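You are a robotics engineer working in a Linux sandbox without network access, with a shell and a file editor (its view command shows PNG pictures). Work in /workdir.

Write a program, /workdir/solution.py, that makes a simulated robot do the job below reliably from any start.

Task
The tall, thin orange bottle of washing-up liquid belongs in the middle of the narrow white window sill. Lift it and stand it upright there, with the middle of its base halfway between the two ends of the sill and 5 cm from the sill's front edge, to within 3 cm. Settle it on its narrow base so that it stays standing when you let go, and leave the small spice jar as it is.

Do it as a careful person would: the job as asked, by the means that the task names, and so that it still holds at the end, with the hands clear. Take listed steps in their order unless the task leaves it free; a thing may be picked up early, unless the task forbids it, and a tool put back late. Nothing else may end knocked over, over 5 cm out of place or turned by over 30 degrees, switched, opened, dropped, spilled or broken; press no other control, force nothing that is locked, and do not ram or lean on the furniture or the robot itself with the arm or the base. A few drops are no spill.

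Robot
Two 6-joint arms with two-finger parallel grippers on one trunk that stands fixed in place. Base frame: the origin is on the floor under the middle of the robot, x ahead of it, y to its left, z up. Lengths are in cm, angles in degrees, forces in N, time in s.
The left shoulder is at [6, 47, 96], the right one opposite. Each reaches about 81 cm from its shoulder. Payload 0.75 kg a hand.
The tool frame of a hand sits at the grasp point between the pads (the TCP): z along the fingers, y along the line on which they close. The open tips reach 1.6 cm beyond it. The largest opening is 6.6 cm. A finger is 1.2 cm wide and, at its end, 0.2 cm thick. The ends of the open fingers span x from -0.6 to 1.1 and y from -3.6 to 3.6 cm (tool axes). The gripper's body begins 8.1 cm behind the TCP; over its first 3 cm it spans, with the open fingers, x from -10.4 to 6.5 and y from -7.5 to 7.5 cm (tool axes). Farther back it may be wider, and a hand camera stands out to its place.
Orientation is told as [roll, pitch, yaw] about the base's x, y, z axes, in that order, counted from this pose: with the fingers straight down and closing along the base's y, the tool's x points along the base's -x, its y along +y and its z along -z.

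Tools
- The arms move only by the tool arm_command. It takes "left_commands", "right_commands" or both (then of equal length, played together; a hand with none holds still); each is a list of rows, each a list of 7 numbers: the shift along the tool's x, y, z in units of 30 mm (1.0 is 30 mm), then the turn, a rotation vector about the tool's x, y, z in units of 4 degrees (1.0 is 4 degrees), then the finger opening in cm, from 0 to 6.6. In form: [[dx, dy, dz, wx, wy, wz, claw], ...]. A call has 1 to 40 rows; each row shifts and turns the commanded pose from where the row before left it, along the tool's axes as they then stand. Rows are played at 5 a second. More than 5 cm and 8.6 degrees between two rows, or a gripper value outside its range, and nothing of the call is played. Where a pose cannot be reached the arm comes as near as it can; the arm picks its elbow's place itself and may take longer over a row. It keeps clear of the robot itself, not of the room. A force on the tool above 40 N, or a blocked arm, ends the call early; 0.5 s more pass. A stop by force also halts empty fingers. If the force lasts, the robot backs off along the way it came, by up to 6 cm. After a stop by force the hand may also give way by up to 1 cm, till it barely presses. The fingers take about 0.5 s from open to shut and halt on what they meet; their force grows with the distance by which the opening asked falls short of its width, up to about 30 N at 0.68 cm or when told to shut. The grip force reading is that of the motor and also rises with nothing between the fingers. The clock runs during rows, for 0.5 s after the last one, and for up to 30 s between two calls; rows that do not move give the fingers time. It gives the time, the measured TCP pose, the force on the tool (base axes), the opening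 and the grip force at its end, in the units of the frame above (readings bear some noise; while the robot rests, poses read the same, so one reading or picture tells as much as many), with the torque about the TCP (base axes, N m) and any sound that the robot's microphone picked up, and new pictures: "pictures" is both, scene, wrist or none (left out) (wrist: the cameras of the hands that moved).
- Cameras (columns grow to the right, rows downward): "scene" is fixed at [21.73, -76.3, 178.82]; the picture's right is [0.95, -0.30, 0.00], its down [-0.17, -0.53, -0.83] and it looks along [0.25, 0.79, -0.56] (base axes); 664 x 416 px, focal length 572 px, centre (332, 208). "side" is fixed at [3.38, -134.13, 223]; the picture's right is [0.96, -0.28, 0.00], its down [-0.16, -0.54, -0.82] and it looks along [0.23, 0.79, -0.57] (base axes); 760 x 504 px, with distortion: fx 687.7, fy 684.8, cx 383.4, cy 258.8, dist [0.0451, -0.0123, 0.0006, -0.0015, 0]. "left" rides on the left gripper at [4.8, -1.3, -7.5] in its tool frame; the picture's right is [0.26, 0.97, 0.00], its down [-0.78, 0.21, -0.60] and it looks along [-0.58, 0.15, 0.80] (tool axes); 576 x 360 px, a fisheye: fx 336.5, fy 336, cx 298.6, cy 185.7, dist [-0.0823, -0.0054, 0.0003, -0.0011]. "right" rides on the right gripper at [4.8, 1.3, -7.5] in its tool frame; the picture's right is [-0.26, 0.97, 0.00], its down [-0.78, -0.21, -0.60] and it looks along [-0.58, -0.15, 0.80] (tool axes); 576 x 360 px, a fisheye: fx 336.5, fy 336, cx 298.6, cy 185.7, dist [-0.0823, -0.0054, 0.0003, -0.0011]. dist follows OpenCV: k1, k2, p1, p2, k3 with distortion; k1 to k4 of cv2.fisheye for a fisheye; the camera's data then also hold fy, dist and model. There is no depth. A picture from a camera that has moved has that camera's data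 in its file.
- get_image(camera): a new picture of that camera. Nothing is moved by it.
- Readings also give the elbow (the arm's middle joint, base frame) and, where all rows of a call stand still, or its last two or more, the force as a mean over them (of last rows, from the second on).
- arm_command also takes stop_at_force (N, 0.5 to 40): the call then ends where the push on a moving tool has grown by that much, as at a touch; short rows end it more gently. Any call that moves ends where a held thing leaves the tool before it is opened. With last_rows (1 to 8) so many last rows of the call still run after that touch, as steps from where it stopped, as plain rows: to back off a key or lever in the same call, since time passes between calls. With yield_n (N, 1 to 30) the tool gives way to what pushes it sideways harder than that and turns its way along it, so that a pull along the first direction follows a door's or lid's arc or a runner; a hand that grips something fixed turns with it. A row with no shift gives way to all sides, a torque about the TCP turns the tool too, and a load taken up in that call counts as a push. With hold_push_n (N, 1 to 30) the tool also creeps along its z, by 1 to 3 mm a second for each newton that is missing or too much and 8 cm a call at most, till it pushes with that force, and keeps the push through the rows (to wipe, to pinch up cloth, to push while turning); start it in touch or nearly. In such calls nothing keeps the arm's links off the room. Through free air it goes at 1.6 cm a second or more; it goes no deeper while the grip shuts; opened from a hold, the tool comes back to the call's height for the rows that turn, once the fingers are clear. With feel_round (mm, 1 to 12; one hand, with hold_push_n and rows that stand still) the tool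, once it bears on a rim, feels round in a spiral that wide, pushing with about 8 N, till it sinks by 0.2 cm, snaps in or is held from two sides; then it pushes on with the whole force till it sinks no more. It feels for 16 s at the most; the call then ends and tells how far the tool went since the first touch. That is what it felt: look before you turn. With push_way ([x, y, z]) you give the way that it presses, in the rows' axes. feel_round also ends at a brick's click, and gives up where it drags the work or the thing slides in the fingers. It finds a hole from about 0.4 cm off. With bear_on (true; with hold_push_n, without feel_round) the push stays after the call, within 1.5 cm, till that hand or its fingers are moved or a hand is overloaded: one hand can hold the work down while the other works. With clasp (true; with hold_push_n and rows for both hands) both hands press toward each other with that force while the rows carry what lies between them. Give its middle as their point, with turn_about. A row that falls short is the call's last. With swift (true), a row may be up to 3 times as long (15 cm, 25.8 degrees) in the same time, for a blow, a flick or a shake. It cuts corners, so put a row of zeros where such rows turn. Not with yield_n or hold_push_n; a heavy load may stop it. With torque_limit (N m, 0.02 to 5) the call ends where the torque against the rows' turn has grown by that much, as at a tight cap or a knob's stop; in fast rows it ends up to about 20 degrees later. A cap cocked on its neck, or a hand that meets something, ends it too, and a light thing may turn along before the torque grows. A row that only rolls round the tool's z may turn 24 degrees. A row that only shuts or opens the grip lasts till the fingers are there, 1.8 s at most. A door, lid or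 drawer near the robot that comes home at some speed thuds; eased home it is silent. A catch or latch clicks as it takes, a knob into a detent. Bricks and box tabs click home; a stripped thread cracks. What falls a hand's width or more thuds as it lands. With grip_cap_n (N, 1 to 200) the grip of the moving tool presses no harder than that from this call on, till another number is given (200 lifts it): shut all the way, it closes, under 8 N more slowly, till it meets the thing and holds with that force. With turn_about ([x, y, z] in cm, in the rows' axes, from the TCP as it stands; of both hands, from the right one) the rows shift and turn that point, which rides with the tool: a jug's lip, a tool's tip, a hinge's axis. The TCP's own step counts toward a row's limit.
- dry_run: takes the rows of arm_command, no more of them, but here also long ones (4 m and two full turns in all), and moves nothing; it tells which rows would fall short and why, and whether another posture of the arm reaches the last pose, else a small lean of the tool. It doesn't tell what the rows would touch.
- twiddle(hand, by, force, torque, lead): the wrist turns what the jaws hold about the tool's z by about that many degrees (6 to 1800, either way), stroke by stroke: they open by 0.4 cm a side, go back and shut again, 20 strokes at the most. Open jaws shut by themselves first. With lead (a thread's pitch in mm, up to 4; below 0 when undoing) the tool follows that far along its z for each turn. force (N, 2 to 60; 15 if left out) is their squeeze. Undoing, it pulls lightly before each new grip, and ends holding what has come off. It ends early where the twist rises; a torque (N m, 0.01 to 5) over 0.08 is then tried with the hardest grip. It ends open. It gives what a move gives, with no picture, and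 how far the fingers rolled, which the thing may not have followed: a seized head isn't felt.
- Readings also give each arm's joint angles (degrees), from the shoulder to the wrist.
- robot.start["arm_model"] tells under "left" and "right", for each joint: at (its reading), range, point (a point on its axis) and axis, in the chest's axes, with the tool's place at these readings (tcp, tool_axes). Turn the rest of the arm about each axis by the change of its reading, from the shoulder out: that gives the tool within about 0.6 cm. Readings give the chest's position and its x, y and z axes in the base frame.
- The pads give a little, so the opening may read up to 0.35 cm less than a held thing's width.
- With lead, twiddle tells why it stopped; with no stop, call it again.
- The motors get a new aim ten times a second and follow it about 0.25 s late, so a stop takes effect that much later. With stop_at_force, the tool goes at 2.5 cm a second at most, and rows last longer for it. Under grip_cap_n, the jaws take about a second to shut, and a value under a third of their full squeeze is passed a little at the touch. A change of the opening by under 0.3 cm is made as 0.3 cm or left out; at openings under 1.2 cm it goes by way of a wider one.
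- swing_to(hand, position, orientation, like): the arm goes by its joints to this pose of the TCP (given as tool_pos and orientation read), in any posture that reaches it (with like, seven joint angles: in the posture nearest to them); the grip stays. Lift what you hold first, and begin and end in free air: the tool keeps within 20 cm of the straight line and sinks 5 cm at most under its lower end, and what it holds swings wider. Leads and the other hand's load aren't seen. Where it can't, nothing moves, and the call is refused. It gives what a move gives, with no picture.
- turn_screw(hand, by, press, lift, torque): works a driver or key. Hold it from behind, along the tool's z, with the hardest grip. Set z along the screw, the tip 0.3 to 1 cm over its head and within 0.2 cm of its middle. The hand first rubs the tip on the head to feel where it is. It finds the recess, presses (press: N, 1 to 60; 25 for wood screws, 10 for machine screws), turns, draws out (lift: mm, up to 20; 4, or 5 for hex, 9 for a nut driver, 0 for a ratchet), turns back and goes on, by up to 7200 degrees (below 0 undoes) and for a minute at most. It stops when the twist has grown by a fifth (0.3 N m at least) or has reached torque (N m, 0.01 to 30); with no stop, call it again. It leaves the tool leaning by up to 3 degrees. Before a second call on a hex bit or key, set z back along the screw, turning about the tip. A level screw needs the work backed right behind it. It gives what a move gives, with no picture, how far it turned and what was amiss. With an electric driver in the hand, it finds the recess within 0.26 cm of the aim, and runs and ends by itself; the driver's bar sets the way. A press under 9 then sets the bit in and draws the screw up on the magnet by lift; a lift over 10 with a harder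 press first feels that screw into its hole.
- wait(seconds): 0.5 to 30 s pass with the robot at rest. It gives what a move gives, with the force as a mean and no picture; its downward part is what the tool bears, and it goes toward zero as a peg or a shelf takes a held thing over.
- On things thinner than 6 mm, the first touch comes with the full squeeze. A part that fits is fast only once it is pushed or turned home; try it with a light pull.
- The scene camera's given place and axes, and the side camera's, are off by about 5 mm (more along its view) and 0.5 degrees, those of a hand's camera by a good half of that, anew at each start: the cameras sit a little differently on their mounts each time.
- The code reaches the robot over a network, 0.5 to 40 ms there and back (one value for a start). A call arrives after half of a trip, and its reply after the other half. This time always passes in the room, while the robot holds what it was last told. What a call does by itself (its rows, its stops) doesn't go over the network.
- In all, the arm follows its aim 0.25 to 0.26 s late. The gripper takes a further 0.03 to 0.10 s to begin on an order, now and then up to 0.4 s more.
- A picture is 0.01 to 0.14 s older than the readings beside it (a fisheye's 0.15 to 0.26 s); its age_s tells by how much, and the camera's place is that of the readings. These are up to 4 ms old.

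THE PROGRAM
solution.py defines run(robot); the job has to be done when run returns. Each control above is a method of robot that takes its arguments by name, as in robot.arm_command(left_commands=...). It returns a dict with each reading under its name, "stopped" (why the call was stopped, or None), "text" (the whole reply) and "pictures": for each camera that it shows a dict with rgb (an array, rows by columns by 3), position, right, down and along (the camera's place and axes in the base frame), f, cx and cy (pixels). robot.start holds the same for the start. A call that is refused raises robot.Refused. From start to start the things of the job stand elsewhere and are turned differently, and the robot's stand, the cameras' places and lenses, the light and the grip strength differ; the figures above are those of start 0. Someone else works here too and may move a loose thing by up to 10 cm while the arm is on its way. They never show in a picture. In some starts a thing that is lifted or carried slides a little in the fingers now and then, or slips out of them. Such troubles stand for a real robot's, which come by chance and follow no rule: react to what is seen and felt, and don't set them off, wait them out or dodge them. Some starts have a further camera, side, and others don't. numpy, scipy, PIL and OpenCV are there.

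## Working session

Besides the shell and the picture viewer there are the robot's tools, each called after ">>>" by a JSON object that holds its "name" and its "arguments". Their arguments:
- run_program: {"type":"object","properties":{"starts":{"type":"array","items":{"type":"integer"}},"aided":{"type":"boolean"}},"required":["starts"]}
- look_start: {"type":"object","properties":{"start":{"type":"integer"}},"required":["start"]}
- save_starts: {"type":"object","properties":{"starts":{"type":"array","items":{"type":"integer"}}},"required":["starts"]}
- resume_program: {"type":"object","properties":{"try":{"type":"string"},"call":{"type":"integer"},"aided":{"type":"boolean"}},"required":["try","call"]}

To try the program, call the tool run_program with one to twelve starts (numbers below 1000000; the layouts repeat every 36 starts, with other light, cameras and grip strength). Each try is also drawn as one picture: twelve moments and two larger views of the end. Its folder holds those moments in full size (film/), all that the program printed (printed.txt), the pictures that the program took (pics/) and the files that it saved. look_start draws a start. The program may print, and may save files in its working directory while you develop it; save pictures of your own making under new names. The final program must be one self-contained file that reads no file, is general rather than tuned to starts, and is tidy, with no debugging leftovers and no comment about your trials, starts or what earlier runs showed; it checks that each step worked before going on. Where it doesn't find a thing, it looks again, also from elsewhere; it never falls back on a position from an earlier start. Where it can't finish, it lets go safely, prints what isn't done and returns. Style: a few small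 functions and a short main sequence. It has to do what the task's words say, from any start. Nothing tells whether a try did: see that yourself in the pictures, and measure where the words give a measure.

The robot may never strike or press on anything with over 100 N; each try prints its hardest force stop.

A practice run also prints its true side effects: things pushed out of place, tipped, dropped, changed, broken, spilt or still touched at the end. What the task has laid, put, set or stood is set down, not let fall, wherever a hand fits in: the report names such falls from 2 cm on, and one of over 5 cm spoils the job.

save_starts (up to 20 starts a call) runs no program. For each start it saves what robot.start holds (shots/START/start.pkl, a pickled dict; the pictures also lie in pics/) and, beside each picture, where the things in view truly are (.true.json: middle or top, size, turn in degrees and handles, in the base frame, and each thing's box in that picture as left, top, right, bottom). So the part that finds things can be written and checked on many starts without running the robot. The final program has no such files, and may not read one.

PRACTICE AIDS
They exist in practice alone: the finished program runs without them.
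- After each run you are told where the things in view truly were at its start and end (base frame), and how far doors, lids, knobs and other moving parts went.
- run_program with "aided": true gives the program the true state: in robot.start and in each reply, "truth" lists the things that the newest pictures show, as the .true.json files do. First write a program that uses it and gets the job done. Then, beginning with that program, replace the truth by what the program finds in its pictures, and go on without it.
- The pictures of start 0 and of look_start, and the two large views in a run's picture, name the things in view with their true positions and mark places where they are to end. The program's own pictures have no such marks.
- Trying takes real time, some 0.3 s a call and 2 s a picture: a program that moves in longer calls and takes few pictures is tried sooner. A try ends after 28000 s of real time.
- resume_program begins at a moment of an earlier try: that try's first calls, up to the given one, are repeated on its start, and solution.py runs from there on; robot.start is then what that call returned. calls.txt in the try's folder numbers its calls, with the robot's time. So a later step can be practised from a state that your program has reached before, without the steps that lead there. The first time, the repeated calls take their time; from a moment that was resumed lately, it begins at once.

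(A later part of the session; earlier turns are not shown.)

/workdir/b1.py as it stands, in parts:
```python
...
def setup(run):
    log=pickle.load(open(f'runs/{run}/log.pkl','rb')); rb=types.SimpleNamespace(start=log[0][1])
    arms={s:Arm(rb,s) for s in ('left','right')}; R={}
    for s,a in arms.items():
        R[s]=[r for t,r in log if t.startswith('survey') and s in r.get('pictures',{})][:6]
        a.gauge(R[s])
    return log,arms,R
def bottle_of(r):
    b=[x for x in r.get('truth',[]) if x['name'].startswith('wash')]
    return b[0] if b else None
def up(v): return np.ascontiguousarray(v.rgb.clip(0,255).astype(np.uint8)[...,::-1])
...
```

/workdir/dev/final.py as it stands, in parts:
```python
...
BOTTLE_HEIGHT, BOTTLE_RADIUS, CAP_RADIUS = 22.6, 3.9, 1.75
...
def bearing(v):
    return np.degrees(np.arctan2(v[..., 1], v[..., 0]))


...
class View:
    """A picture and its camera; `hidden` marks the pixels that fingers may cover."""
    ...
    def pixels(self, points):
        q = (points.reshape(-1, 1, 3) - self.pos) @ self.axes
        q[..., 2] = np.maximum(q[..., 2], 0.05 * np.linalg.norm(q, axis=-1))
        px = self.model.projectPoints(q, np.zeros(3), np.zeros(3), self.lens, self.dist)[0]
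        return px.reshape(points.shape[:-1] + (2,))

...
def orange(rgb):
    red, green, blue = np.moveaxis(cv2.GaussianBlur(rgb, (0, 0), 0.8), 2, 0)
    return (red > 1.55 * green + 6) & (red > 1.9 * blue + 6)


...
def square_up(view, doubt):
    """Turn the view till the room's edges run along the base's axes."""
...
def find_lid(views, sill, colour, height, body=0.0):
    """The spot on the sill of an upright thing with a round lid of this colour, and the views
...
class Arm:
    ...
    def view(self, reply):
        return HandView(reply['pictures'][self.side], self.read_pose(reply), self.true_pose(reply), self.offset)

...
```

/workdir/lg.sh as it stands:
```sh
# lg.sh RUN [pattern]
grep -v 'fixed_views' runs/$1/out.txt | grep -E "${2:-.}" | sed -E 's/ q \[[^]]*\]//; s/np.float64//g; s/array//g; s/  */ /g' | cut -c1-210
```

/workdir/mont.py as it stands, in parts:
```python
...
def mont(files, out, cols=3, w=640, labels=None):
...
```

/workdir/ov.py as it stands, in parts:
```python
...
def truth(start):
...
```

```bash
cd /workdir && sh lg.sh 010_start3 && echo ---- && sh lg.sh 010_start5 | head -150
```

```text
 >> camera_offset [ 0.16 0.03 -0.46]
 >> bias [-0.7 0.1 -0. 0.1 2.6 0.3 -0.2]
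 >> camera_offset [-0.28 -0.28 0.48]
 >> bias [-0.5 0. 0. 0. 1.5 -0.7 3. ]
 >> find_front_edge [ 33.85 0. 103.1 ]
 >> find_ends (([-75.2, 55.2]), (130.4))
 >> survey [ 33.85 -10. 103.1 ]
 >> find_lid (([ 38.72, -12.64, 103.1 ]), 3)
 >> find_lid (([ 38.94, -13.3 , 103.1 ]), 3)
 >> find_lid (([ 38.68, -12.74, 103.1 ]), 3)
 >> find_lid (([ 38.72, -13.21, 103.1 ]), 3)
 >> find_lid (([ 38.57, -13.09, 103.1 ]), 2)
 >> find_lid (([ 38.88, -13.32, 103.1 ]), 3)
----
 >> camera_offset [-0.43 0.29 0. ]
 >> bias [ 0.1 0.2 0. 0.2 -0.4 -0.2 -1.6]
 >> camera_offset [ 0.28 -0.21 0.24]
 >> bias [-0.9 0.2 -0. 0.2 4.1 1.2 -3.6]
 >> find_front_edge [ 38.8 0. 102.95]
 >> find_ends (([-75.2, 55. ]), (130.2))
 >> survey [ 38.8 -10.1 102.95]
 >> find_lid (([ 42.3 , 42.45, 102.95]), 3)
 >> find_lid (([ 42.52, 52.29, 102.95]), 2)
 >> locate (([ 42.3 , 42.45, 102.95]), ([ 42.52, 52.29, 102.95]))
 >> plan (2.0, 'left', ([ 42.3 , 42.45, 102.95]), ([ 42.8 , 0.01, 102.95]), 15)
44 grasp.look l t 63.6 tcp [ 30.8 39.1 122.9] sag 0.3 tilt 0.4 F 6 w 6.6 0 [([42.3, 43.6, 114.1], -150.0, 0)]
 >> find_cap_top (([ 43.08, 43.91, 126.04]), ([-3.02, 0.91, 13.17]))
46 grasp.look l t 66.3 tcp [ 36.3 41.9 123.2] sag -0.2 tilt 0.7 F 12 w 6.6 0 [([42.3, 43.6, 114.1], -150.0, 0)]
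 >> find_cap_top (([ 42.24, 43.63, 125.86]), ([-2.68, -0.07, 6.13]))
48 grasp.look l t 68.4 tcp [ 38.6 42.5 123.9] sag -0.2 tilt 0.4 F 12 w 6.6 0 [([42.3, 43.6, 114.1], -150.0, 0)]
 >> find_cap_top (([ 42.11, 43.62, 125.83]), ([-1.91, 0.01, 3.69]))
50 grasp.look l t 70.3 tcp [ 40.7 43.1 124. ] sag -0.3 tilt 0.3 F 11 w 6.6 0 [([42.3, 43.6, 114.1], -150.0, 0)]
 >> find_cap_top (([ 42.63, 44. , 126.45]), ([-2.42, 0.28, 2.11]))
52 grasp.look l t 72.0 tcp [ 42.2 43.7 124.4] sag -0.2 tilt 0.4 F 11 w 6.6 0 [([42.3, 43.6, 114.1], -150.0, 0)]
 >> find_cap_top (([ 42.55, 43.98, 126.54]), ([-2.15, 0.19, 0.38]))
54 grasp.grip l t 74.3 tcp [ 42.4 43.7 124.5] sag -0.1 tilt 0.2 F 8 w 3.52 33 
56 carry.look l t 77.0 tcp [ 42.6 43.5 126.9] sag -0.7 tilt 0.3 F 17 w 3.47 33 [([42.1, 43.3, 114.9], -150.0, 1)]
58 carry.look l t 78.5 tcp [ 42.6 43.5 127.1] sag -1.0 tilt 0.6 F 16 w 3.45 34 [([42.1, 43.3, 115.1], -151.0, 0)]
60 carry.look l t 80.0 tcp [ 42.5 43.5 127.3] sag -1.2 tilt 0.7 F 12 w 3.45 33 [([42.1, 43.4, 115.2], -151.0, 0)]
62 carry.look l t 81.5 tcp [ 42.5 42.8 127.6] sag -1.1 tilt 0.4 F 7 w 3.45 33 [([42.2, 42.7, 115.6], -152.0, 1)]
64 carry.look l t 83.2 tcp [ 42.4 41.8 127.6] sag -0.9 tilt 0.3 F 5 w 3.45 33 [([42.2, 41.8, 115.6], -153.0, 1)]
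66 carry.look l t 84.9 tcp [ 42.2 40.4 127.6] sag -0.8 tilt 0.3 F 11 w 3.45 33 [([41.9, 40.6, 115.6], -155.0, 2)]
68 carry.look l t 86.8 tcp [ 42.6 38.4 127.4] sag -0.8 tilt 0.3 F 17 w 3.45 33 [([42.2, 38.6, 115.4], -157.0, 1)]
70 carry.look l t 88.7 tcp [ 42.7 35.8 127.4] sag -0.8 tilt 0.4 F 16 w 3.45 34 [([42.5, 36.0, 115.4], -161.0, 2)]
72 carry.look l t 90.6 tcp [ 42.8 32.8 127.5] sag -0.8 tilt 0.2 F 14 w 3.45 33 [([42.5, 33.1, 115.5], -165.0, 2)]
74 carry.look l t 92.7 tcp [ 43. 29.8 127.2] sag -1.0 tilt 0.1 F 15 w 3.45 33 [([42.7, 30.0, 115.2], -169.0, 2)]
76 carry.look l t 94.8 tcp [ 42.9 25.9 127.5] sag -1.0 tilt 0.2 F 16 w 3.45 33 [([42.7, 26.3, 115.5], -173.0, 1)]
78 carry.look l t 97.1 tcp [ 43.3 21.8 127.3] sag -1.1 tilt 0.4 F 15 w 3.45 33 [([43.1, 22.2, 115.3], -178.0, 1)]
80 carry.look l t 99.6 tcp [ 43.3 17.1 127.4] sag -1.2 tilt 0.1 F 18 w 3.45 33 [([43.1, 17.5, 115.3], 179.0, 1)]
82 carry.look l t 102.1 tcp [ 43.4 12.2 127.4] sag -1.2 tilt 0.1 F 19 w 3.45 33 [([43.2, 12.7, 115.4], 174.0, 2)]
84 carry.look l t 104.6 tcp [ 43.7 6.7 127.3] sag -1.4 tilt 0.3 F 20 w 3.45 33 [([43.5, 7.1, 115.2], 171.0, 1)]
86 carry.look l t 107.3 tcp [ 43.7 0.6 127.4] sag -1.5 tilt 0.2 F 23 w 3.45 33 [([43.5, 1.0, 115.4], 167.0, 1)]
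88 carry.look l t 108.8 tcp [ 43.7 0.6 127.4] sag -1.5 tilt 0.2 F 3 w 3.45 33 [([43.5, 1.0, 115.4], 167.0, 1)]
89 let_go.set_down.steer.move l t 109.7 tcp [ 43.7 0.5 126.9] sag -1.5 tilt 0.2 F 8 w 3.45 33 
90 let_go.set_down.steer.move l t 110.9 tcp [ 43.7 0.4 126.2] sag -1.7 tilt 0.7 F 21 w 3.45 33 
91 let_go.set_down.steer.move l t 111.8 tcp [ 43.6 0.7 126.3] sag -1.1 tilt 0.9 F 18 w 3.45 33 
92 let_go.set_down.steer.move l t 112.8 tcp [ 43.6 0.8 126.3] sag -0.6 tilt 0.6 F 20 w 3.45 33 
93 let_go.set_down.steer.move l t 113.9 tcp [ 43.6 0.9 126.3] sag -0.1 tilt 0.5 F 1 w 3.45 33 
94 let_go.set_down.steer.move l t 115.1 tcp [ 43.5 0.8 126.3] sag 0.4 tilt 0.5 F 8 w 3.45 33 
95 let_go.set_down.steer.move l t 116.2 tcp [ 43.5 0.7 126.3] sag 0.9 tilt 0.8 F 9 w 3.45 34 
96 let_go.look l t 117.0 tcp [ 43.5 0.7 126.3] sag 0.9 tilt 0.8 F 9 w 3.45 33 [([43.5, 1.0, 114.3], 167.0, 2)]
97 let_go.grip l t 118.8 tcp [ 43.6 0.7 126.3] sag 0.9 tilt 0.9 F 3 w 3.45 20 
98 let_go.grip l t 120.5 tcp [ 43.6 0.7 126.3] sag 0.9 tilt 1.0 F 7 w 3.91 10 
99 let_go.grip l t 122.1 tcp [ 43.6 0.7 126.3] sag 0.9 tilt 1.1 F 3 w 4.6 0 
100 let_go.grip l t 123.6 tcp [ 43.6 0.7 126.3] sag 0.9 tilt 1.1 F 3 w 6.6 0 
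101 let_go.look l t 124.4 tcp [ 43.6 0.7 126.3] sag 0.9 tilt 1.1 F 4 w 6.6 0 [([44.1, 0.9, 114.1], 168.0, 0)]
102 let_go.move l t 126.9 tcp [ 35.5 4.2 125. ] sag -1.5 tilt 2.0 F 18 w 6.6 0 
103 let_go.draw_in.move l t 131.9 tcp [ 12.1 30. 120.4] sag -0.6 tilt 52.8 F 8 w 6.6 0 
 >> find_lid (([ 44.13, 0.73, 102.95]), 4)
 >> find_lid (([ 42.7 , 52.8 , 102.95]), 3)
 >> locate (([ 44.13, 0.73, 102.95]), ([ 42.7 , 52.8 , 102.95]))
 >> plan (0.0, 'right', ([ 44.13, 0.73, 102.95]), ([ 43.8 , -10.1 , 102.95]), 8)
113 grasp.look r t 144.5 tcp [ 33.6 -4.8 122.9] sag -0.5 tilt 0.2 F 13 w 6.6 0 [([44.1, 0.9, 114.1], 168.0, 0)]
 >> find_cap_top (([ 43.84, 1.05, 125.53]), ([-2.65, 0.6 , 11.78]))
115 grasp.look r t 147.0 tcp [ 37.4 -2.1 123.4] sag -0.4 tilt 0.5 F 16 w 6.6 0 [([44.1, 0.9, 114.1], 168.0, 0)]
 >> find_cap_top (([ 43.45, 0.83, 125.4 ]), ([-1.92, -0.2 , 6.69]))
117 grasp.look r t 148.9 tcp [ 40.1 -0.9 123.5] sag -0.4 tilt 0.5 F 17 w 6.6 0 [([44.1, 0.9, 114.1], 168.0, 0)]
 >> find_cap_top (([ 43.31, 0.78, 125.33]), ([-1.82, -0.03, 3.65]))
119 grasp.look r t 150.8 tcp [ 42. 0.1 123.6] sag -0.5 tilt 0.2 F 19 w 6.6 0 [([44.1, 0.9, 114.1], 168.0, 0)]
 >> find_cap_top (([ 43.65, 0.99, 125.61]), ([-1.99, 0.03, 1.83]))
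121 grasp.look r t 152.5 tcp [ 43.7 1. 123.9] sag -0.6 tilt 0.4 F 19 w 6.6 0 [([44.1, 0.9, 114.1], 168.0, 0)]
 >> find_cap_top (([ 43.52, 0.88, 125.61]), ([-1.72, 0.01, -0.22]))
123 grasp.grip r t 154.9 tcp [ 43.8 0.9 123.9] sag -0.6 tilt 0.3 F 9 w 3.52 33 
125 carry.look r t 157.2 tcp [ 43.8 1.4 125.9] sag -1.5 tilt 1.2 F 19 w 3.52 33 [([43.9, 1.3, 116.1], 169.0, 2)]
127 carry.look r t 158.9 tcp [ 43.8 1.3 126.4] sag -2.0 tilt 0.9 F 21 w 3.52 33 [([44.0, 1.2, 116.6], 168.0, 1)]
129 carry.look r t 160.4 tcp [ 43.8 1.2 126.6] sag -2.4 tilt 0.3 F 15 w 3.52 33 [([44.1, 1.2, 116.7], 168.0, 1)]
131 carry.look r t 162.1 tcp [ 44.1 0.5 125.7] sag -3.6 tilt 1.0 F 25 w 3.52 33 [([44.3, 0.4, 116.0], 167.0, 1)]
133 carry.look r t 164.0 tcp [ 43.7 -0.9 127.2] sag -3.3 tilt 0.1 F 25 w 3.52 34 [([43.9, -0.9, 117.4], 167.0, 0)]
135 carry.look r t 165.8 tcp [ 43.4 -3.4 128.4] sag -1.9 tilt 1.4 F 6 w 0.0 26 stopped in row 1 (right hand): the held thing left the tool; the commanded pose is now the measured one [([43.9, -3.1, 114.2], 166.
136 let_go.grip r t 167.6 tcp [ 43.4 -3.4 128.5] sag 0.1 tilt 1.8 F 2 w 6.55 0 
137 let_go.look r t 168.3 tcp [ 43.4 -3.4 128.5] sag 0.1 tilt 1.7 F 3 w 6.55 0 [([43.9, -3.0, 114.1], 166.0, 0)]
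138 let_go.move r t 170.9 tcp [ 34.9 -6.8 128.6] sag -0.6 tilt 1.0 F 18 w 6.55 0 
139 let_go.draw_in.move r t 175.8 tcp [ 10. -31.4 120.4] sag -0.3 tilt 53.3 F 10 w 6.55 0 
 >> find_lid (([ 43.97, -3.39, 102.95]), 4)
 >> find_lid (([ 42.55, 52.75, 102.95]), 3)
 >> locate (([ 43.97, -3.39, 102.95]), ([ 42.55, 52.75, 102.95]))
 >> plan (0.0, 'right', ([ 43.97, -3.39, 102.95]), ([ 43.8 , -10.1 , 102.95]), 7)
149 grasp.look r t 187.9 tcp [ 33.4 -8.7 123. ] sag 0.3 tilt 0.7 F 14 w 6.55 0 [([43.9, -3.0, 114.1], 166.0, 0)]
 >> find_cap_top (([ 43.33, -3.05, 125.34]), ([-2.23, 1.06, 11.41]))
151 grasp.look r t 190.2 tcp [ 36.8 -5.8 123.3] sag 0.4 tilt 0.7 F 16 w 6.55 0 [([43.9, -3.0, 114.1], 166.0, 0)]
 >> find_cap_top (([ 42.97, -3.24, 125.14]), ([-1.8 , -0.29, 6.68]))
153 grasp.look r t 192.3 tcp [ 39.4 -4.8 123.3] sag 0.3 tilt 0.5 F 16 w 6.55 0 [([43.9, -3.0, 114.1], 166.0, 0)]
 >> find_cap_top (([ 42.81, -3.32, 125.01]), ([-1.74, -0.06, 3.71]))
155 grasp.look r t 194.2 tcp [ 41.6 -3.9 123.6] sag 0.5 tilt 0.3 F 15 w 6.55 0 [([43.9, -3.0, 114.1], 166.0, 0)]
 >> find_cap_top (([ 43.04, -3.19, 125.12]), ([-1.51, 0.01, 1.56]))
157 grasp.look r t 195.9 tcp [ 43.2 -3.1 123.7] sag 0.4 tilt 0.2 F 17 w 6.55 0 [([43.9, -3.0, 114.1], 166.0, 0)]
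 >> find_cap_top (([ 43.18, -3.14, 125.31]), ([-1.64, -0.03, -0.02]))
159 grasp.grip r t 198.2 tcp [ 43.4 -3. 123.8] sag 0.5 tilt 0.1 F 8 w 3.56 33 
161 carry.look r t 200.3 tcp [ 43.5 -2.8 125.8] sag -0.5 tilt 1.5 F 19 w 3.59 33 [([43.8, -2.8, 116.1], 166.0, 1)]
163 carry.look r t 202.0 tcp [ 43.5 -2.9 126.7] sag -0.6 tilt 0.4 F 22 w 3.56 33 [([44.0, -2.7, 117.0], 165.0, 1)]
165 carry.look r t 203.5 tcp [ 43.5 -2.9 126.5] sag -1.0 tilt 0.8 F 9 w 3.56 33 [([44.0, -2.9, 116.7], 165.0, 1)]
167 carry.look r t 205.2 tcp [ 43.7 -3.1 125.7] sag -2.1 tilt 1.0 F 21 w 3.56 33 [([44.2, -3.1, 116.0], 165.0, 1)]
169 carry.look r t 207.1 tcp [ 43.5 -4.5 126.7] sag -2.2 tilt 0.2 F 22 w 3.56 33 [([44.0, -4.4, 117.0], 164.0, 1)]
170 carry.steer.move r t 208.9 tcp [ 43.1 -6.6 128.3] sag -0.8 tilt 1.3 F 1 w 0.0 26 stopped in row 2 (right hand): the held thing left the tool; the commanded pose is now the measured one 
171 let_go.grip r t 210.7 tcp [ 43.1 -6.6 128.3] sag -0.0 tilt 1.3 F 1 w 6.6 0 
172 let_go.look r t 211.4 tcp [ 43.1 -6.6 128.3] sag 0.0 tilt 1.3 F 2 w 6.6 0 [([44.1, -5.5, 114.1], 164.0, 0)]
173 let_go.move r t 214.0 tcp [ 34.8 -9.4 128.6] sag -0.5 tilt 1.0 F 16 w 6.6 0 
174 let_go.draw_in.move r t 218.9 tcp [ 10.3 -31.4 120.3] sag -0.4 tilt 53.4 F 10 w 6.6 0 
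 >> find_lid (([ 44.15, -5.95, 102.95]), 4)
 >> find_lid (([ 42.47, 52.9 , 102.95]), 2)
 >> locate (([ 44.15, -5.95, 102.95]), ([ 42.47, 52.9 , 102.95]))
 >> plan (0.0, 'right', ([ 44.15, -5.95, 102.95]), ([ 43.8 , -10.1 , 102.95]), 6)
184 grasp.look r t 231.5 tcp [ 33.3 -10.7 123. ] sag 0.2 tilt 0.2 F 14 w 6.6 0 [([44.1, -5.5, 114.1], 164.0, 0)]
 >> find_cap_top (([ 42.88, -5.89, 125.02]), ([-2.02, 0.82, 10.67]))
186 grasp.look r t 233.6 tcp [ 36.4 -8.7 122.9] sag 0.2 tilt 0.6 F 15 w 6.6 0 [([44.1, -5.5, 114.1], 164.0, 0)]
 >> find_cap_top (([ 42.92, -5.84, 124.96]), ([-1.97, 0.04, 7.1 ]))
188 grasp.look r t 235.7 tcp [ 39.3 -7.5 123.3] sag 0.4 tilt 0.8 F 16 w 6.6 0 [([44.1, -5.5, 114.1], 164.0, 0)]
 >> find_cap_top (([ 42.93, -5.86, 124.95]), ([-1.58, 0.08, 3.96]))
190 grasp.look r t 237.6 tcp [ 41.5 -6.5 123.3] sag 0.3 tilt 0.2 F 17 w 6.6 0 [([44.1, -5.5, 114.1], 164.0, 0)]
 >> find_cap_top (([ 43.1 , -5.75, 125.03]), ([-1.7 , 0.02, 1.76]))
192 grasp.look r t 239.5 tcp [ 43.4 -5.7 123.6] sag 0.4 tilt 0.1 F 15 w 6.6 0 [([44.1, -5.5, 114.1], 164.0, 0)]
 >> find_cap_top (([ 43.28, -5.69, 125.14]), ([-1.5 , 0.03, -0.13]))
194 grasp.grip r t 241.8 tcp [ 43.5 -5.6 123.7] sag 0.4 tilt 0.0 F 15 w 3.61 33 
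196 carry.look r t 243.9 tcp [ 43.7 -5.3 125.6] sag -0.6 tilt 1.2 F 22 w 3.61 32 [([44.1, -5.3, 116.0], 164.0, 1)]
198 carry.look r t 245.6 tcp [ 43.6 -5.3 126.2] sag -1.1 tilt 0.6 F 18 w 3.61 33 [([44.1, -5.1, 116.6], 164.0, 1)]
200 carry.look r t 247.1 tcp [ 43.6 -5.3 126.3] sag -1.5 tilt 0.3 F 7 w 3.61 32 [([44.2, -5.2, 116.7], 164.0, 1)]
202 carry.look r t 248.8 tcp [ 43.7 -5.7 125.9] sag -2.3 tilt 0.9 F 20 w 3.61 33 [([44.2, -5.7, 116.3], 164.0, 1)]
204 carry.look r t 250.4 tcp [ 43.4 -7. 126.7] sag -2.3 tilt 0.2 F 21 w 3.61 34 [([44.0, -6.9, 117.2], 162.0, 0)]
206 carry.look r t 252.4 tcp [ 43.3 -8.5 126.7] sag -2.3 tilt 0.2 F 14 w 3.61 33 [([43.9, -8.3, 117.1], 162.0, 0)]
208 carry.look r t 254.2 tcp [ 43.1 -9.6 127. ] sag -2.0 tilt 0.3 F 19 w 3.61 33 [([43.7, -9.4, 117.4], 161.0, 0)]
210 carry.look r t 255.7 tcp [ 43.2 -9.7 126.7] sag -2.0 tilt 0.3 F 20 w 3.61 32 [([43.8, -9.5, 117.1], 161.0, 0)]
211 let_go.set_down.steer.move r t 256.6 tcp [ 43.2 -9.8 126.3] sag -1.8 tilt 0.2 F 20 w 3.61 33 
212 let_go.set_down.steer.move r t 257.6 tcp [ 43.2 -9.9 125.7] sag -2.0 tilt 0.3 F 20 w 3.61 33 
213 let_go.set_down.steer.move r t 258.9 tcp [ 43.1 -9.8 125.3] sag -1.9 tilt 0.2 F 19 w 3.61 33 
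214 let_go.set_down.steer.move r t 260.0 tcp [ 43.1 -9.8 125.1] sag -1.6 tilt 0.5 F 17 w 3.61 33 
215 let_go.set_down.steer.move r t 261.0 tcp [ 43.1 -9.9 124.7] sag -1.5 tilt 0.3 F 16 w 3.61 33 
216 let_go.set_down.steer.move r t 261.9 tcp [ 43.1 -9.8 124.3] sag -1.4 tilt 0.1 F 15 w 3.61 33 
217 let_go.set_down.steer.move r t 263.1 tcp [ 43.1 -9.8 124.1] sag -1.1 tilt 0.2 F 13 w 3.61 32 
218 let_go.set_down.steer.move r t 264.2 tcp [ 43.2 -10. 124.1] sag -0.6 tilt 0.7 F 7 w 3.61 33 
219 let_go.set_down.steer.move r t 265.4 tcp [ 42.9 -9.8 124. ] sag -0.2 tilt 0.6 F 3 w 3.61 34 
220 let_go.set_down.steer.move r t 266.5 tcp [ 43. -9.8 123.8] sag 0.1 tilt 0.5 F 3 w 3.61 33 
221 let_go.set_down.steer.move r t 267.5 tcp [ 43.2 -9.8 123.7] sag 0.4 tilt 0.6 F 4 w 3.61 33 
222 let_go.set_down.steer.move r t 268.5 tcp [ 43.2 -9.8 123.7] sag 0.9 tilt 0.5 F 7 w 3.61 33 
223 let_go.set_down.steer.move r t 269.4 tcp [ 43.2 -9.8 123.7] sag 1.4 tilt 0.6 F 12 w 3.61 34 
224 let_go.set_down.steer.move r t 270.4 tcp [ 43.1 -9.9 123.7] sag 1.9 tilt 0.8 F 14 w 3.61 33 
225 let_go.set_down.steer.move r t 271.3 tcp [ 43.1 -9.9 123.7] sag 2.4 tilt 0.7 F 11 w 3.61 33 
226 let_go.look r t 272.1 tcp [ 43.1 -10. 123.7] sag 2.4 tilt 0.6 F 12 w 3.61 33 [([43.7, -9.7, 114.2], 161.0, 1)]
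227 let_go.grip r t 273.0 tcp [ 43.1 -10. 123.7] sag 2.4 tilt 0.5 F 11 w 3.63 20 
228 let_go.grip r t 274.5 tcp [ 43.2 -9.8 122.4] sag 1.1 tilt 1.3 F 5 w 3.96 0 
229 let_go.grip r t 275.6 tcp [ 43.2 -9.6 122.1] sag 0.9 tilt 1.7 F 3 w 4.85 0 
230 let_go.grip r t 277.2 tcp [ 43.2 -9.6 122.1] sag 0.8 tilt 1.6 F 5 w 6.6 0 
231 let_go.look r t 277.9 tcp [ 43.2 -9.6 122. ] sag 0.8 tilt 1.6 F 4 w 6.6 0 [([43.8, -9.6, 114.1], 160.0, 0)]
232 let_go.move r t 280.5 tcp [ 35. -11.9 121.7] sag -0.4 tilt 3.6 F 15 w 6.6 0 
233 let_go.draw_in.move r t 285.6 tcp [ 10.2 -31.5 120.3] sag -0.4 tilt 53.5 F 9 w 6.6 0 
```

View /workdir/runs/010_start3/film.png

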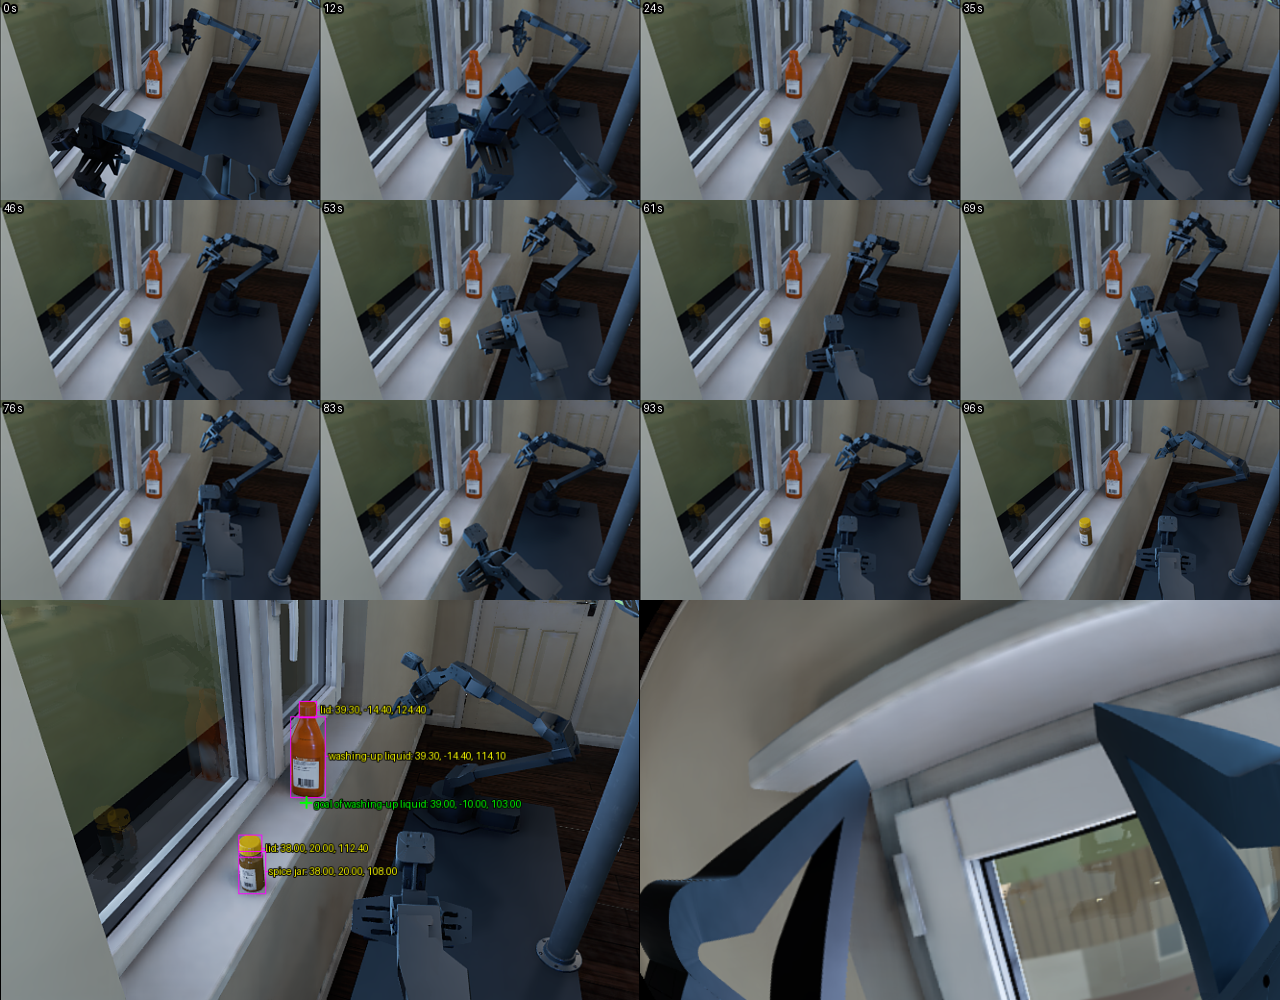

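```bash
cd /workdir && cat b1.py && cat mont.py | head -30
```

```text
import pickle, sys, types, glob, os
exec(open('dev/final.py').read())
from ov import truth
from mont import mont
from multiprocessing import Pool
np.set_printoptions(suppress=True, precision=2, linewidth=200)
def setup(run):
    log=pickle.load(open(f'runs/{run}/log.pkl','rb')); rb=types.SimpleNamespace(start=log[0][1])
    arms={s:Arm(rb,s) for s in ('left','right')}; R={}
    for s,a in arms.items():
        R[s]=[r for t,r in log if t.startswith('survey') and s in r.get('pictures',{})][:6]
        a.gauge(R[s])
    return log,arms,R
def bottle_of(r):
    b=[x for x in r.get('truth',[]) if x['name'].startswith('wash')]
    return b[0] if b else None
def up(v): return np.ascontiguousarray(v.rgb.clip(0,255).astype(np.uint8)[...,::-1])
def work(run):
    log,arms,R=setup(run); S,B,yaw,J=truth(int(run.split('start')[1])); S=S-[6,0,0]
    vs=sum((hand_views(arms[s],R[s]) for s in arms),[])
    fv=[square_up(View(p),0.012) for t,r in log if t.startswith('survey') for c,p in r.get('pictures',{}).items() if c in ('scene','side')][:1+('side' in log[0][1]['pictures'])]
    f=find_front_edge(vs+fv); e=find_ends(vs,f)
    text=f"{run} front {(f-S)[[0,2]]} ends {None if e is None else np.array(e)-S[1]-[-64.4,64.4]}"
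    rows=[]; known=None; last=None
    for t,r in log:
        for s in arms:
            if t.startswith('grasp') and s in r.get('pictures',{}) and bottle_of(r):
                true=np.r_[bottle_of(r)['centre'][:2],125.6]; v=arms[s].view(r)
                if known is None: known=np.zeros((3,3)); top=true+[0.5,0.5,-0.3]
                o=find_cap_top(v,top)
                if o is None: text+=' None'; continue
                seen,way=o; w=(np.eye(3)-0.98*np.outer(way,way))/np.linalg.norm(seen-v.pos)**2
                jump=np.linalg.norm(seen-top-0.75*(seen-top)@way*way)
                known+=w; top=top+np.linalg.solve(known,w@(seen-top)); H=hand_axes(bearing(v.tool[:,2]))
                rows.append([np.linalg.norm((true-v.pos)[:2]),*((seen-true)@H),*((top-true)@H),jump])
        if t.startswith('let_go'): known=None
    return text,rows
if __name__=='__main__':
    runs=[r[5:] for a in sys.argv[1:] for r in sorted(glob.glob(f'runs/{a}*'))]
    with Pool(2) as p: out=p.map(work,runs)
    for t,_ in out: print(t)
    R=np.array(sum((r for _,r in out),[]))
    for a,b in ((0,7.6),(7.6,9.5),(9.5,12),(12,16),(16,22),(22,40)):
        m=(R[:,0]>a)&(R[:,0]<=b); print(a,b,m.sum(),'single',R[m,1:4].mean(0),R[m,1:4].std(0),'fused',R[m,4:7].mean(0),R[m,4:7].std(0),'jump',R[m,7].max().round(1))
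import sys, cv2, numpy as np, os
def mont(files, out, cols=3, w=640, labels=None):
    ims=[]
    for i,f in enumerate(files):
        im=cv2.imread(f) if isinstance(f,str) else f
        if im is None: continue
        h=int(im.shape[0]*w/im.shape[1])
        im=cv2.resize(im,(w,h),interpolation=cv2.INTER_AREA if w<im.shape[1] else cv2.INTER_CUBIC)
        cv2.putText(im,str(labels[i]) if labels else (f[-40:] if isinstance(f,str) else str(i)),(4,16),0,0.5,(0,255,255),1)
        ims.append(im)
    H=max(i.shape[0] for i in ims)
    ims=[np.pad(i,((0,H-i.shape[0]),(0,0),(0,0))) for i in ims]
    while len(ims)%cols: ims.append(np.zeros_like(ims[0]))
    cv2.imwrite(out,np.vstack([np.hstack(ims[i:i+cols]) for i in range(0,len(ims),cols)]))
if __name__=='__main__':
    mont(sys.argv[4:],sys.argv[1],int(sys.argv[2]),int(sys.argv[3]))
```

```bash
cd /workdir && cat > c1.py <<'EOF'
from b1 import *
run=sys.argv[1]
log,arms,R=setup(run); S,B,yaw,J=truth(int(run.split('start')[1])); S=S-[6,0,0]
ims=[];labs=[]
for i,(t,r) in enumerate(log):
    if not t.startswith('locate'): continue
    for c,p in r.get('pictures',{}).items():
        v=square_up(arms[c].view(r),0.012) if c in arms else square_up(View(p),0.012)
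        sp,seen=find_lid([v],S,orange,BOTTLE_HEIGHT,body=8)
        top=np.r_[B[:2],125.6]
        px=v.pixels(np.array([top,top-[0,0,8],top-[0,0,22.6]]))
        im=up(v); im[v.hidden>0]//=2
        for q in px: cv2.circle(im,tuple(q.astype(int)),2,(0,255,0),-1)
        print(i,c,sp,len(seen),np.degrees(v.turn),px[0])
        if len(ims)<6: ims.append(im); labs.append(f'{i} {c}')
mont(ims,'view/ov.png',3,520,labs)
EOF
python3 c1.py 010_start3
```

```text
35 left [ 41.92 -18.19 103.  ] 1 [0.75 0.07 0.45] [198.02 276.13]
38 right [ 32.95 -74.45 103.  ] 0 [-0.67 -0.39 -0.08] [207.78 310.55]
39 scene [ 39.06 -13.44 103.  ] 1 [ 0.29  0.65 -0.22] [319.09 103.36]
40 side [ 38.43 -12.44 103.  ] 1 [ 0.03  0.15 -0.2 ] [344.8  260.59]
43 left [ 43.47 -21.14 103.  ] 1 [ 0.48 -0.18  0.26] [274.97 308.3 ]
46 right [ 42.36 -11.87 103.  ] 1 [-0.66 -0.34 -0.15] [316.28 342.64]
47 scene [ 39.03 -12.8  103.  ] 1 [ 0.42  0.62 -0.16] [319.8  102.37]
48 side [ 38.54 -11.93 103.  ] 1 [ 0.08  0.13 -0.13] [345.76 260.08]
51 left [ 40.55 -15.98 103.  ] 1 [ 0.68 -0.12  0.35] [190.13 273.95]
54 right [ 32.95 -74.45 103.  ] 0 [-0.67 -0.52  0.04] [203.36 310.29]
55 scene [ 39.   -13.05 103.  ] 1 [ 0.38  0.61 -0.21] [319.4  102.74]
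56 side [ 39.05 -14.6  103.  ] 1 [ 0.06  0.14 -0.24] [344.45 260.38]
58 left [ 42.73 -19.67 103.  ] 1 [ 0.62 -0.45  0.28] [332.46 300.21]
60 right [ 32.95 -74.45 103.  ] 0 [-0.16 -0.12  0.27] [512.54 236.12]
61 scene [ 38.92 -13.59 103.  ] 1 [ 0.28  0.61 -0.34] [318.15 103.65]
62 side [ 38.42 -12.64 103.  ] 1 [ 0.    0.11 -0.23] [344.54 261.11]
65 left [ 32.95 -74.45 103.  ] 0 [ 0.28 -0.14  0.34] [ 47.91 242.42]
69 right [ 32.95 -74.45 103.  ] 0 [-0.67 -0.42 -0.01] [170.8  365.77]
70 scene [ 39.04 -13.23 103.  ] 1 [ 0.35  0.63 -0.21] [319.28 102.94]
71 side [ 39.19 -16.12 103.  ] 1 [-0.12  0.09 -0.35] [343.23 262.63]
73 left [ 40.51 -16.   103.  ] 1 [ 0.81 -0.34  0.31] [349.1  321.56]
76 right [ 32.95 -74.45 103.  ] 0 [-0.03 -0.05 -0.01] [678.64 206.82]
77 scene [ 39.03 -13.02 103.  ] 1 [ 0.37  0.64 -0.19] [319.43 102.78]
78 side [ 38.44 -12.25 103.  ] 1 [ 0.07  0.15 -0.18] [345.05 260.2 ]
```

View /workdir/view/ov.png

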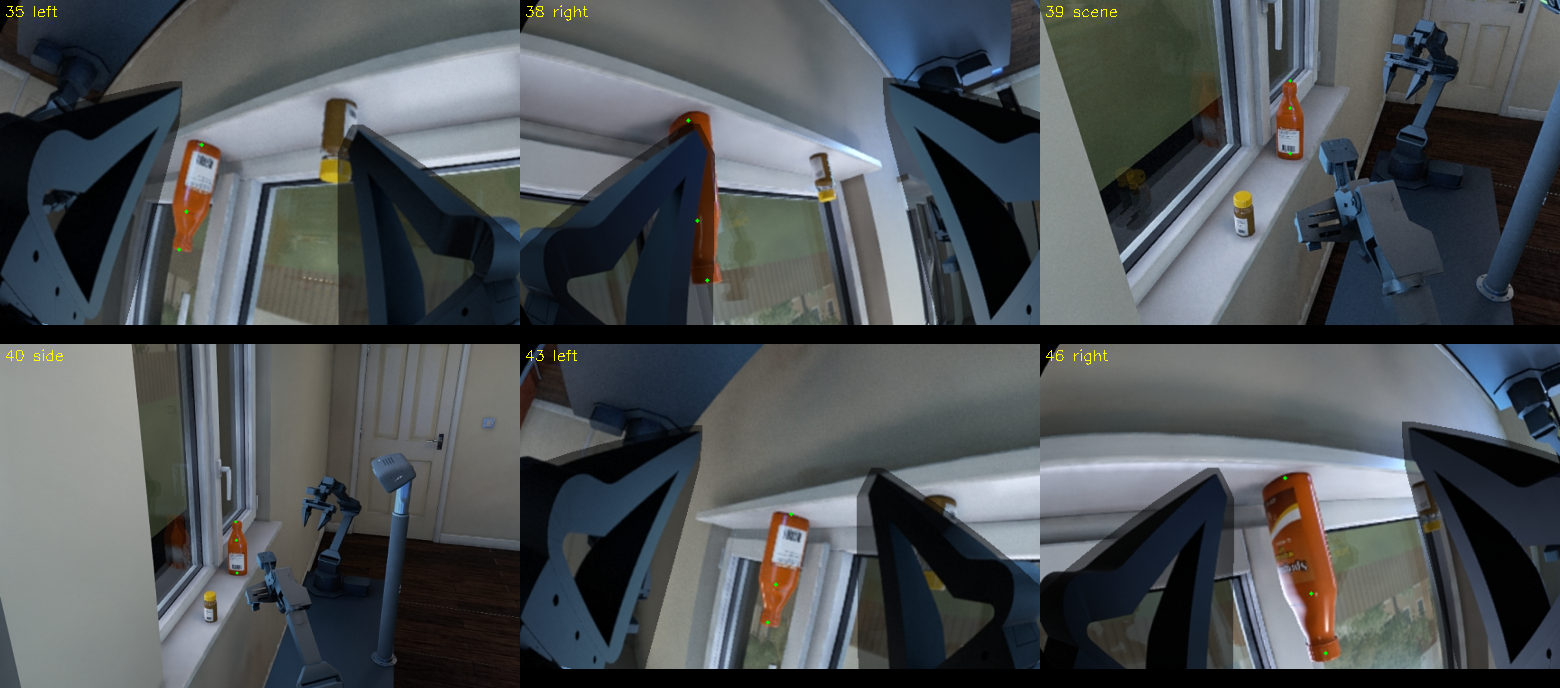

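```bash
cd /workdir && cat > c2.py <<'EOF'
from b1 import *
run=sys.argv[1]
log,arms,R=setup(run); S,B,yaw,J=truth(int(run.split('start')[1])); S=S-[6,0,0]
vs=[]
for i,(t,r) in enumerate(log):
    if not t.startswith('locate'): continue
    for c,p in r.get('pictures',{}).items():
        v=square_up(arms[c].view(r),0.012) if c in arms else square_up(View(p),0.012); v.name=c
        vs.append(v)
        if c==('side' if 'side' in log[0][1]['pictures'] else 'scene'):
            sp,seen=find_lid(vs,S,orange,BOTTLE_HEIGHT,body=8)
            print(i,sp,[(v.name,bearing(sp-v.pos).round()) for v in seen],[v.pos for v in vs[:2]]); vs=[]
EOF
python3 c2.py 010_start3; cat runs/010_start3/out.txt | head -30 | cut -c1-200
```

```text
40 [ 38.76 -12.74 103.  ] [('left', np.float64(-61.0)), ('scene', np.float64(-71.0)), ('side', np.float64(-72.0))] [array([  9.35,  39.82, 123.99]), array([  7.77, -38.33, 123.81])]
48 [ 39.03 -13.48 103.  ] [('left', np.float64(-59.0)), ('scene', np.float64(-71.0)), ('side', np.float64(-72.0))] [array([  8.36,  37.68, 113.98]), array([ 11.1 , -37.51, 113.99])]
56 [ 38.8  -12.99 103.  ] [('left', np.float64(-61.0)), ('scene', np.float64(-71.0)), ('side', np.float64(-72.0))] [array([  9.42,  39.96, 124.  ]), array([  7.64, -38.23, 123.87])]
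62 [ 38.78 -13.36 103.  ] [('left', np.float64(-58.0)), ('scene', np.float64(-71.0)), ('side', np.float64(-72.0))] [array([  6.34,  39.18, 124.06]), array([ 13.59, -42.37, 123.88])]
71 [ 38.57 -13.03 103.  ] [('scene', np.float64(-71.0)), ('side', np.float64(-72.0))] [array([ 13.51,  41.12, 113.99]), array([  7.15, -36.28, 113.94])]
78 [ 38.92 -13.41 103.  ] [('left', np.float64(-57.0)), ('scene', np.float64(-71.0)), ('side', np.float64(-72.0))] [array([  6.31,  37.71, 113.94]), array([ 16.72, -48.15, 113.95])]
  >> camera_offset [ 0.16  0.03 -0.46]
  >> bias [-0.7  0.1 -0.   0.1  2.6  0.3 -0.2]
  >> camera_offset [-0.28 -0.28  0.48]
  >> bias [-0.5  0.   0.   0.   1.5 -0.7  3. ]
31 survey.fixed_views get_image [([39.3, -14.4, 114.1], 6.0, 0)]
32 survey.fixed_views get_image [([39.3, -14.4, 114.1], 6.0, 0)]
  >> find_front_edge [ 33.85   0.   103.1 ]
  >> find_ends (array([-75.2,  55.2]), np.float64(130.4))
  >> survey [ 33.85 -10.   103.1 ]
39 locate.fixed_views get_image [([39.3, -14.4, 114.1], 6.0, 0)]
40 locate.fixed_views get_image [([39.3, -14.4, 114.1], 6.0, 0)]
  >> find_lid (array([ 38.72, -12.64, 103.1 ]), 3)
47 locate.fixed_views get_image [([39.3, -14.4, 114.1], 6.0, 0)]
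48 locate.fixed_views get_image [([39.3, -14.4, 114.1], 6.0, 0)]
  >> find_lid (array([ 38.94, -13.3 , 103.1 ]), 3)
55 locate.fixed_views get_image [([39.3, -14.4, 114.1], 6.0, 0)]
56 locate.fixed_views get_image [([39.3, -14.4, 114.1], 6.0, 0)]
  >> find_lid (array([ 38.68, -12.74, 103.1 ]), 3)
61 locate.fixed_views get_image [([39.3, -14.4, 114.1], 6.0, 0)]
62 locate.fixed_views get_image [([39.3, -14.4, 114.1], 6.0, 0)]
  >> find_lid (array([ 38.72, -13.21, 103.1 ]), 3)
70 locate.fixed_views get_image [([39.3, -14.4, 114.1], 6.0, 0)]
71 locate.fixed_views get_image [([39.3, -14.4, 114.1], 6.0, 0)]
  >> find_lid (array([ 38.57, -13.09, 103.1 ]), 2)
77 locate.fixed_views get_image [([39.3, -14.4, 114.1], 6.0, 0)]
78 locate.fixed_views get_image [([39.3, -14.4, 114.1], 6.0, 0)]
  >> find_lid (array([ 38.88, -13.32, 103.1 ]), 3)
```

```bash
cd /workdir && cat > c3.py <<'EOF'
from b1 import *
def cap_depth(view):
    mask = cv2.morphologyEx(orange(view.rgb).astype(np.uint8), cv2.MORPH_OPEN, np.ones((5, 5)))
    rows, columns = np.nonzero(mask)
    if len(rows) < 800: return 0.0
    rays = view.rays(np.column_stack([columns, rows])[::7]) @ view.tool
    eye = (view.pos - view.tcp) @ view.tool
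    points = eye + rays * (-CAP_RADIUS - eye[2]) / rays[:, 2:]
    return -np.percentile(points[np.abs(points[:, 1]) < 1, 0], 0.5)
ims=[];labs=[]
for run in sys.argv[1:]:
    log,arms,R=setup(run); out=[]
    for i,(t,r) in enumerate(log):
        for c,p in r.get('pictures',{}).items():
            if c in arms and t.startswith(('carry','let_go','grasp')) and bottle_of(r):
                v=arms[c].view(r); d=cap_depth(v)
                if not t.startswith('grasp'): out.append(f"{i}:{d:.1f}/{bottle_of(r)['centre'][2]+11.5-v.tcp[2]:.1f}")
                if run==sys.argv[1] and i in (52,56,88,96,121,125,133,135,226): ims.append(up(v)); labs.append(f'{i} {t} {d:.1f}')
    print(run,' '.join(out))
mont(ims,'view/ov.png',3,480,labs)
EOF
python3 c3.py 010_start5 010_start28
```

```text
010_start5 56:0.0/-0.5 58:0.1/-0.5 60:0.1/-0.6 62:0.1/-0.5 64:0.1/-0.5 66:0.1/-0.5 68:0.1/-0.5 70:0.1/-0.5 72:0.1/-0.5 74:0.1/-0.5 76:0.1/-0.5 78:0.1/-0.5 80:0.0/-0.6 82:0.1/-0.5 84:0.1/-0.6 86:0.1/-0.5 88:0.1/-0.5 96:0.1/-0.5 101:-0.7/-0.7 125:1.7/1.7 127:1.6/1.7 129:1.7/1.6 131:1.7/1.8 133:1.6/1.7 135:-2.9/-2.7 137:-2.9/-2.9 161:1.4/1.8 163:1.5/1.8 165:1.4/1.7 167:1.4/1.8 169:1.4/1.8 172:-3.1/-2.7 196:1.3/1.9 198:1.4/1.9 200:1.4/1.9 202:1.4/1.9 204:1.4/2.0 206:1.4/1.9 208:1.4/1.9 210:1.4/1.9 226:1.4/2.0 231:2.9/3.6
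010_start28 67:1.8/1.4 69:1.8/1.4 71:1.8/1.4 73:1.8/1.3 75:1.8/1.3 77:1.8/1.3 79:1.8/1.3 81:1.7/1.3 83:1.8/1.3 85:1.8/1.3 87:1.8/1.3 89:1.8/1.3 101:1.8/1.3 106:1.6/1.1
```

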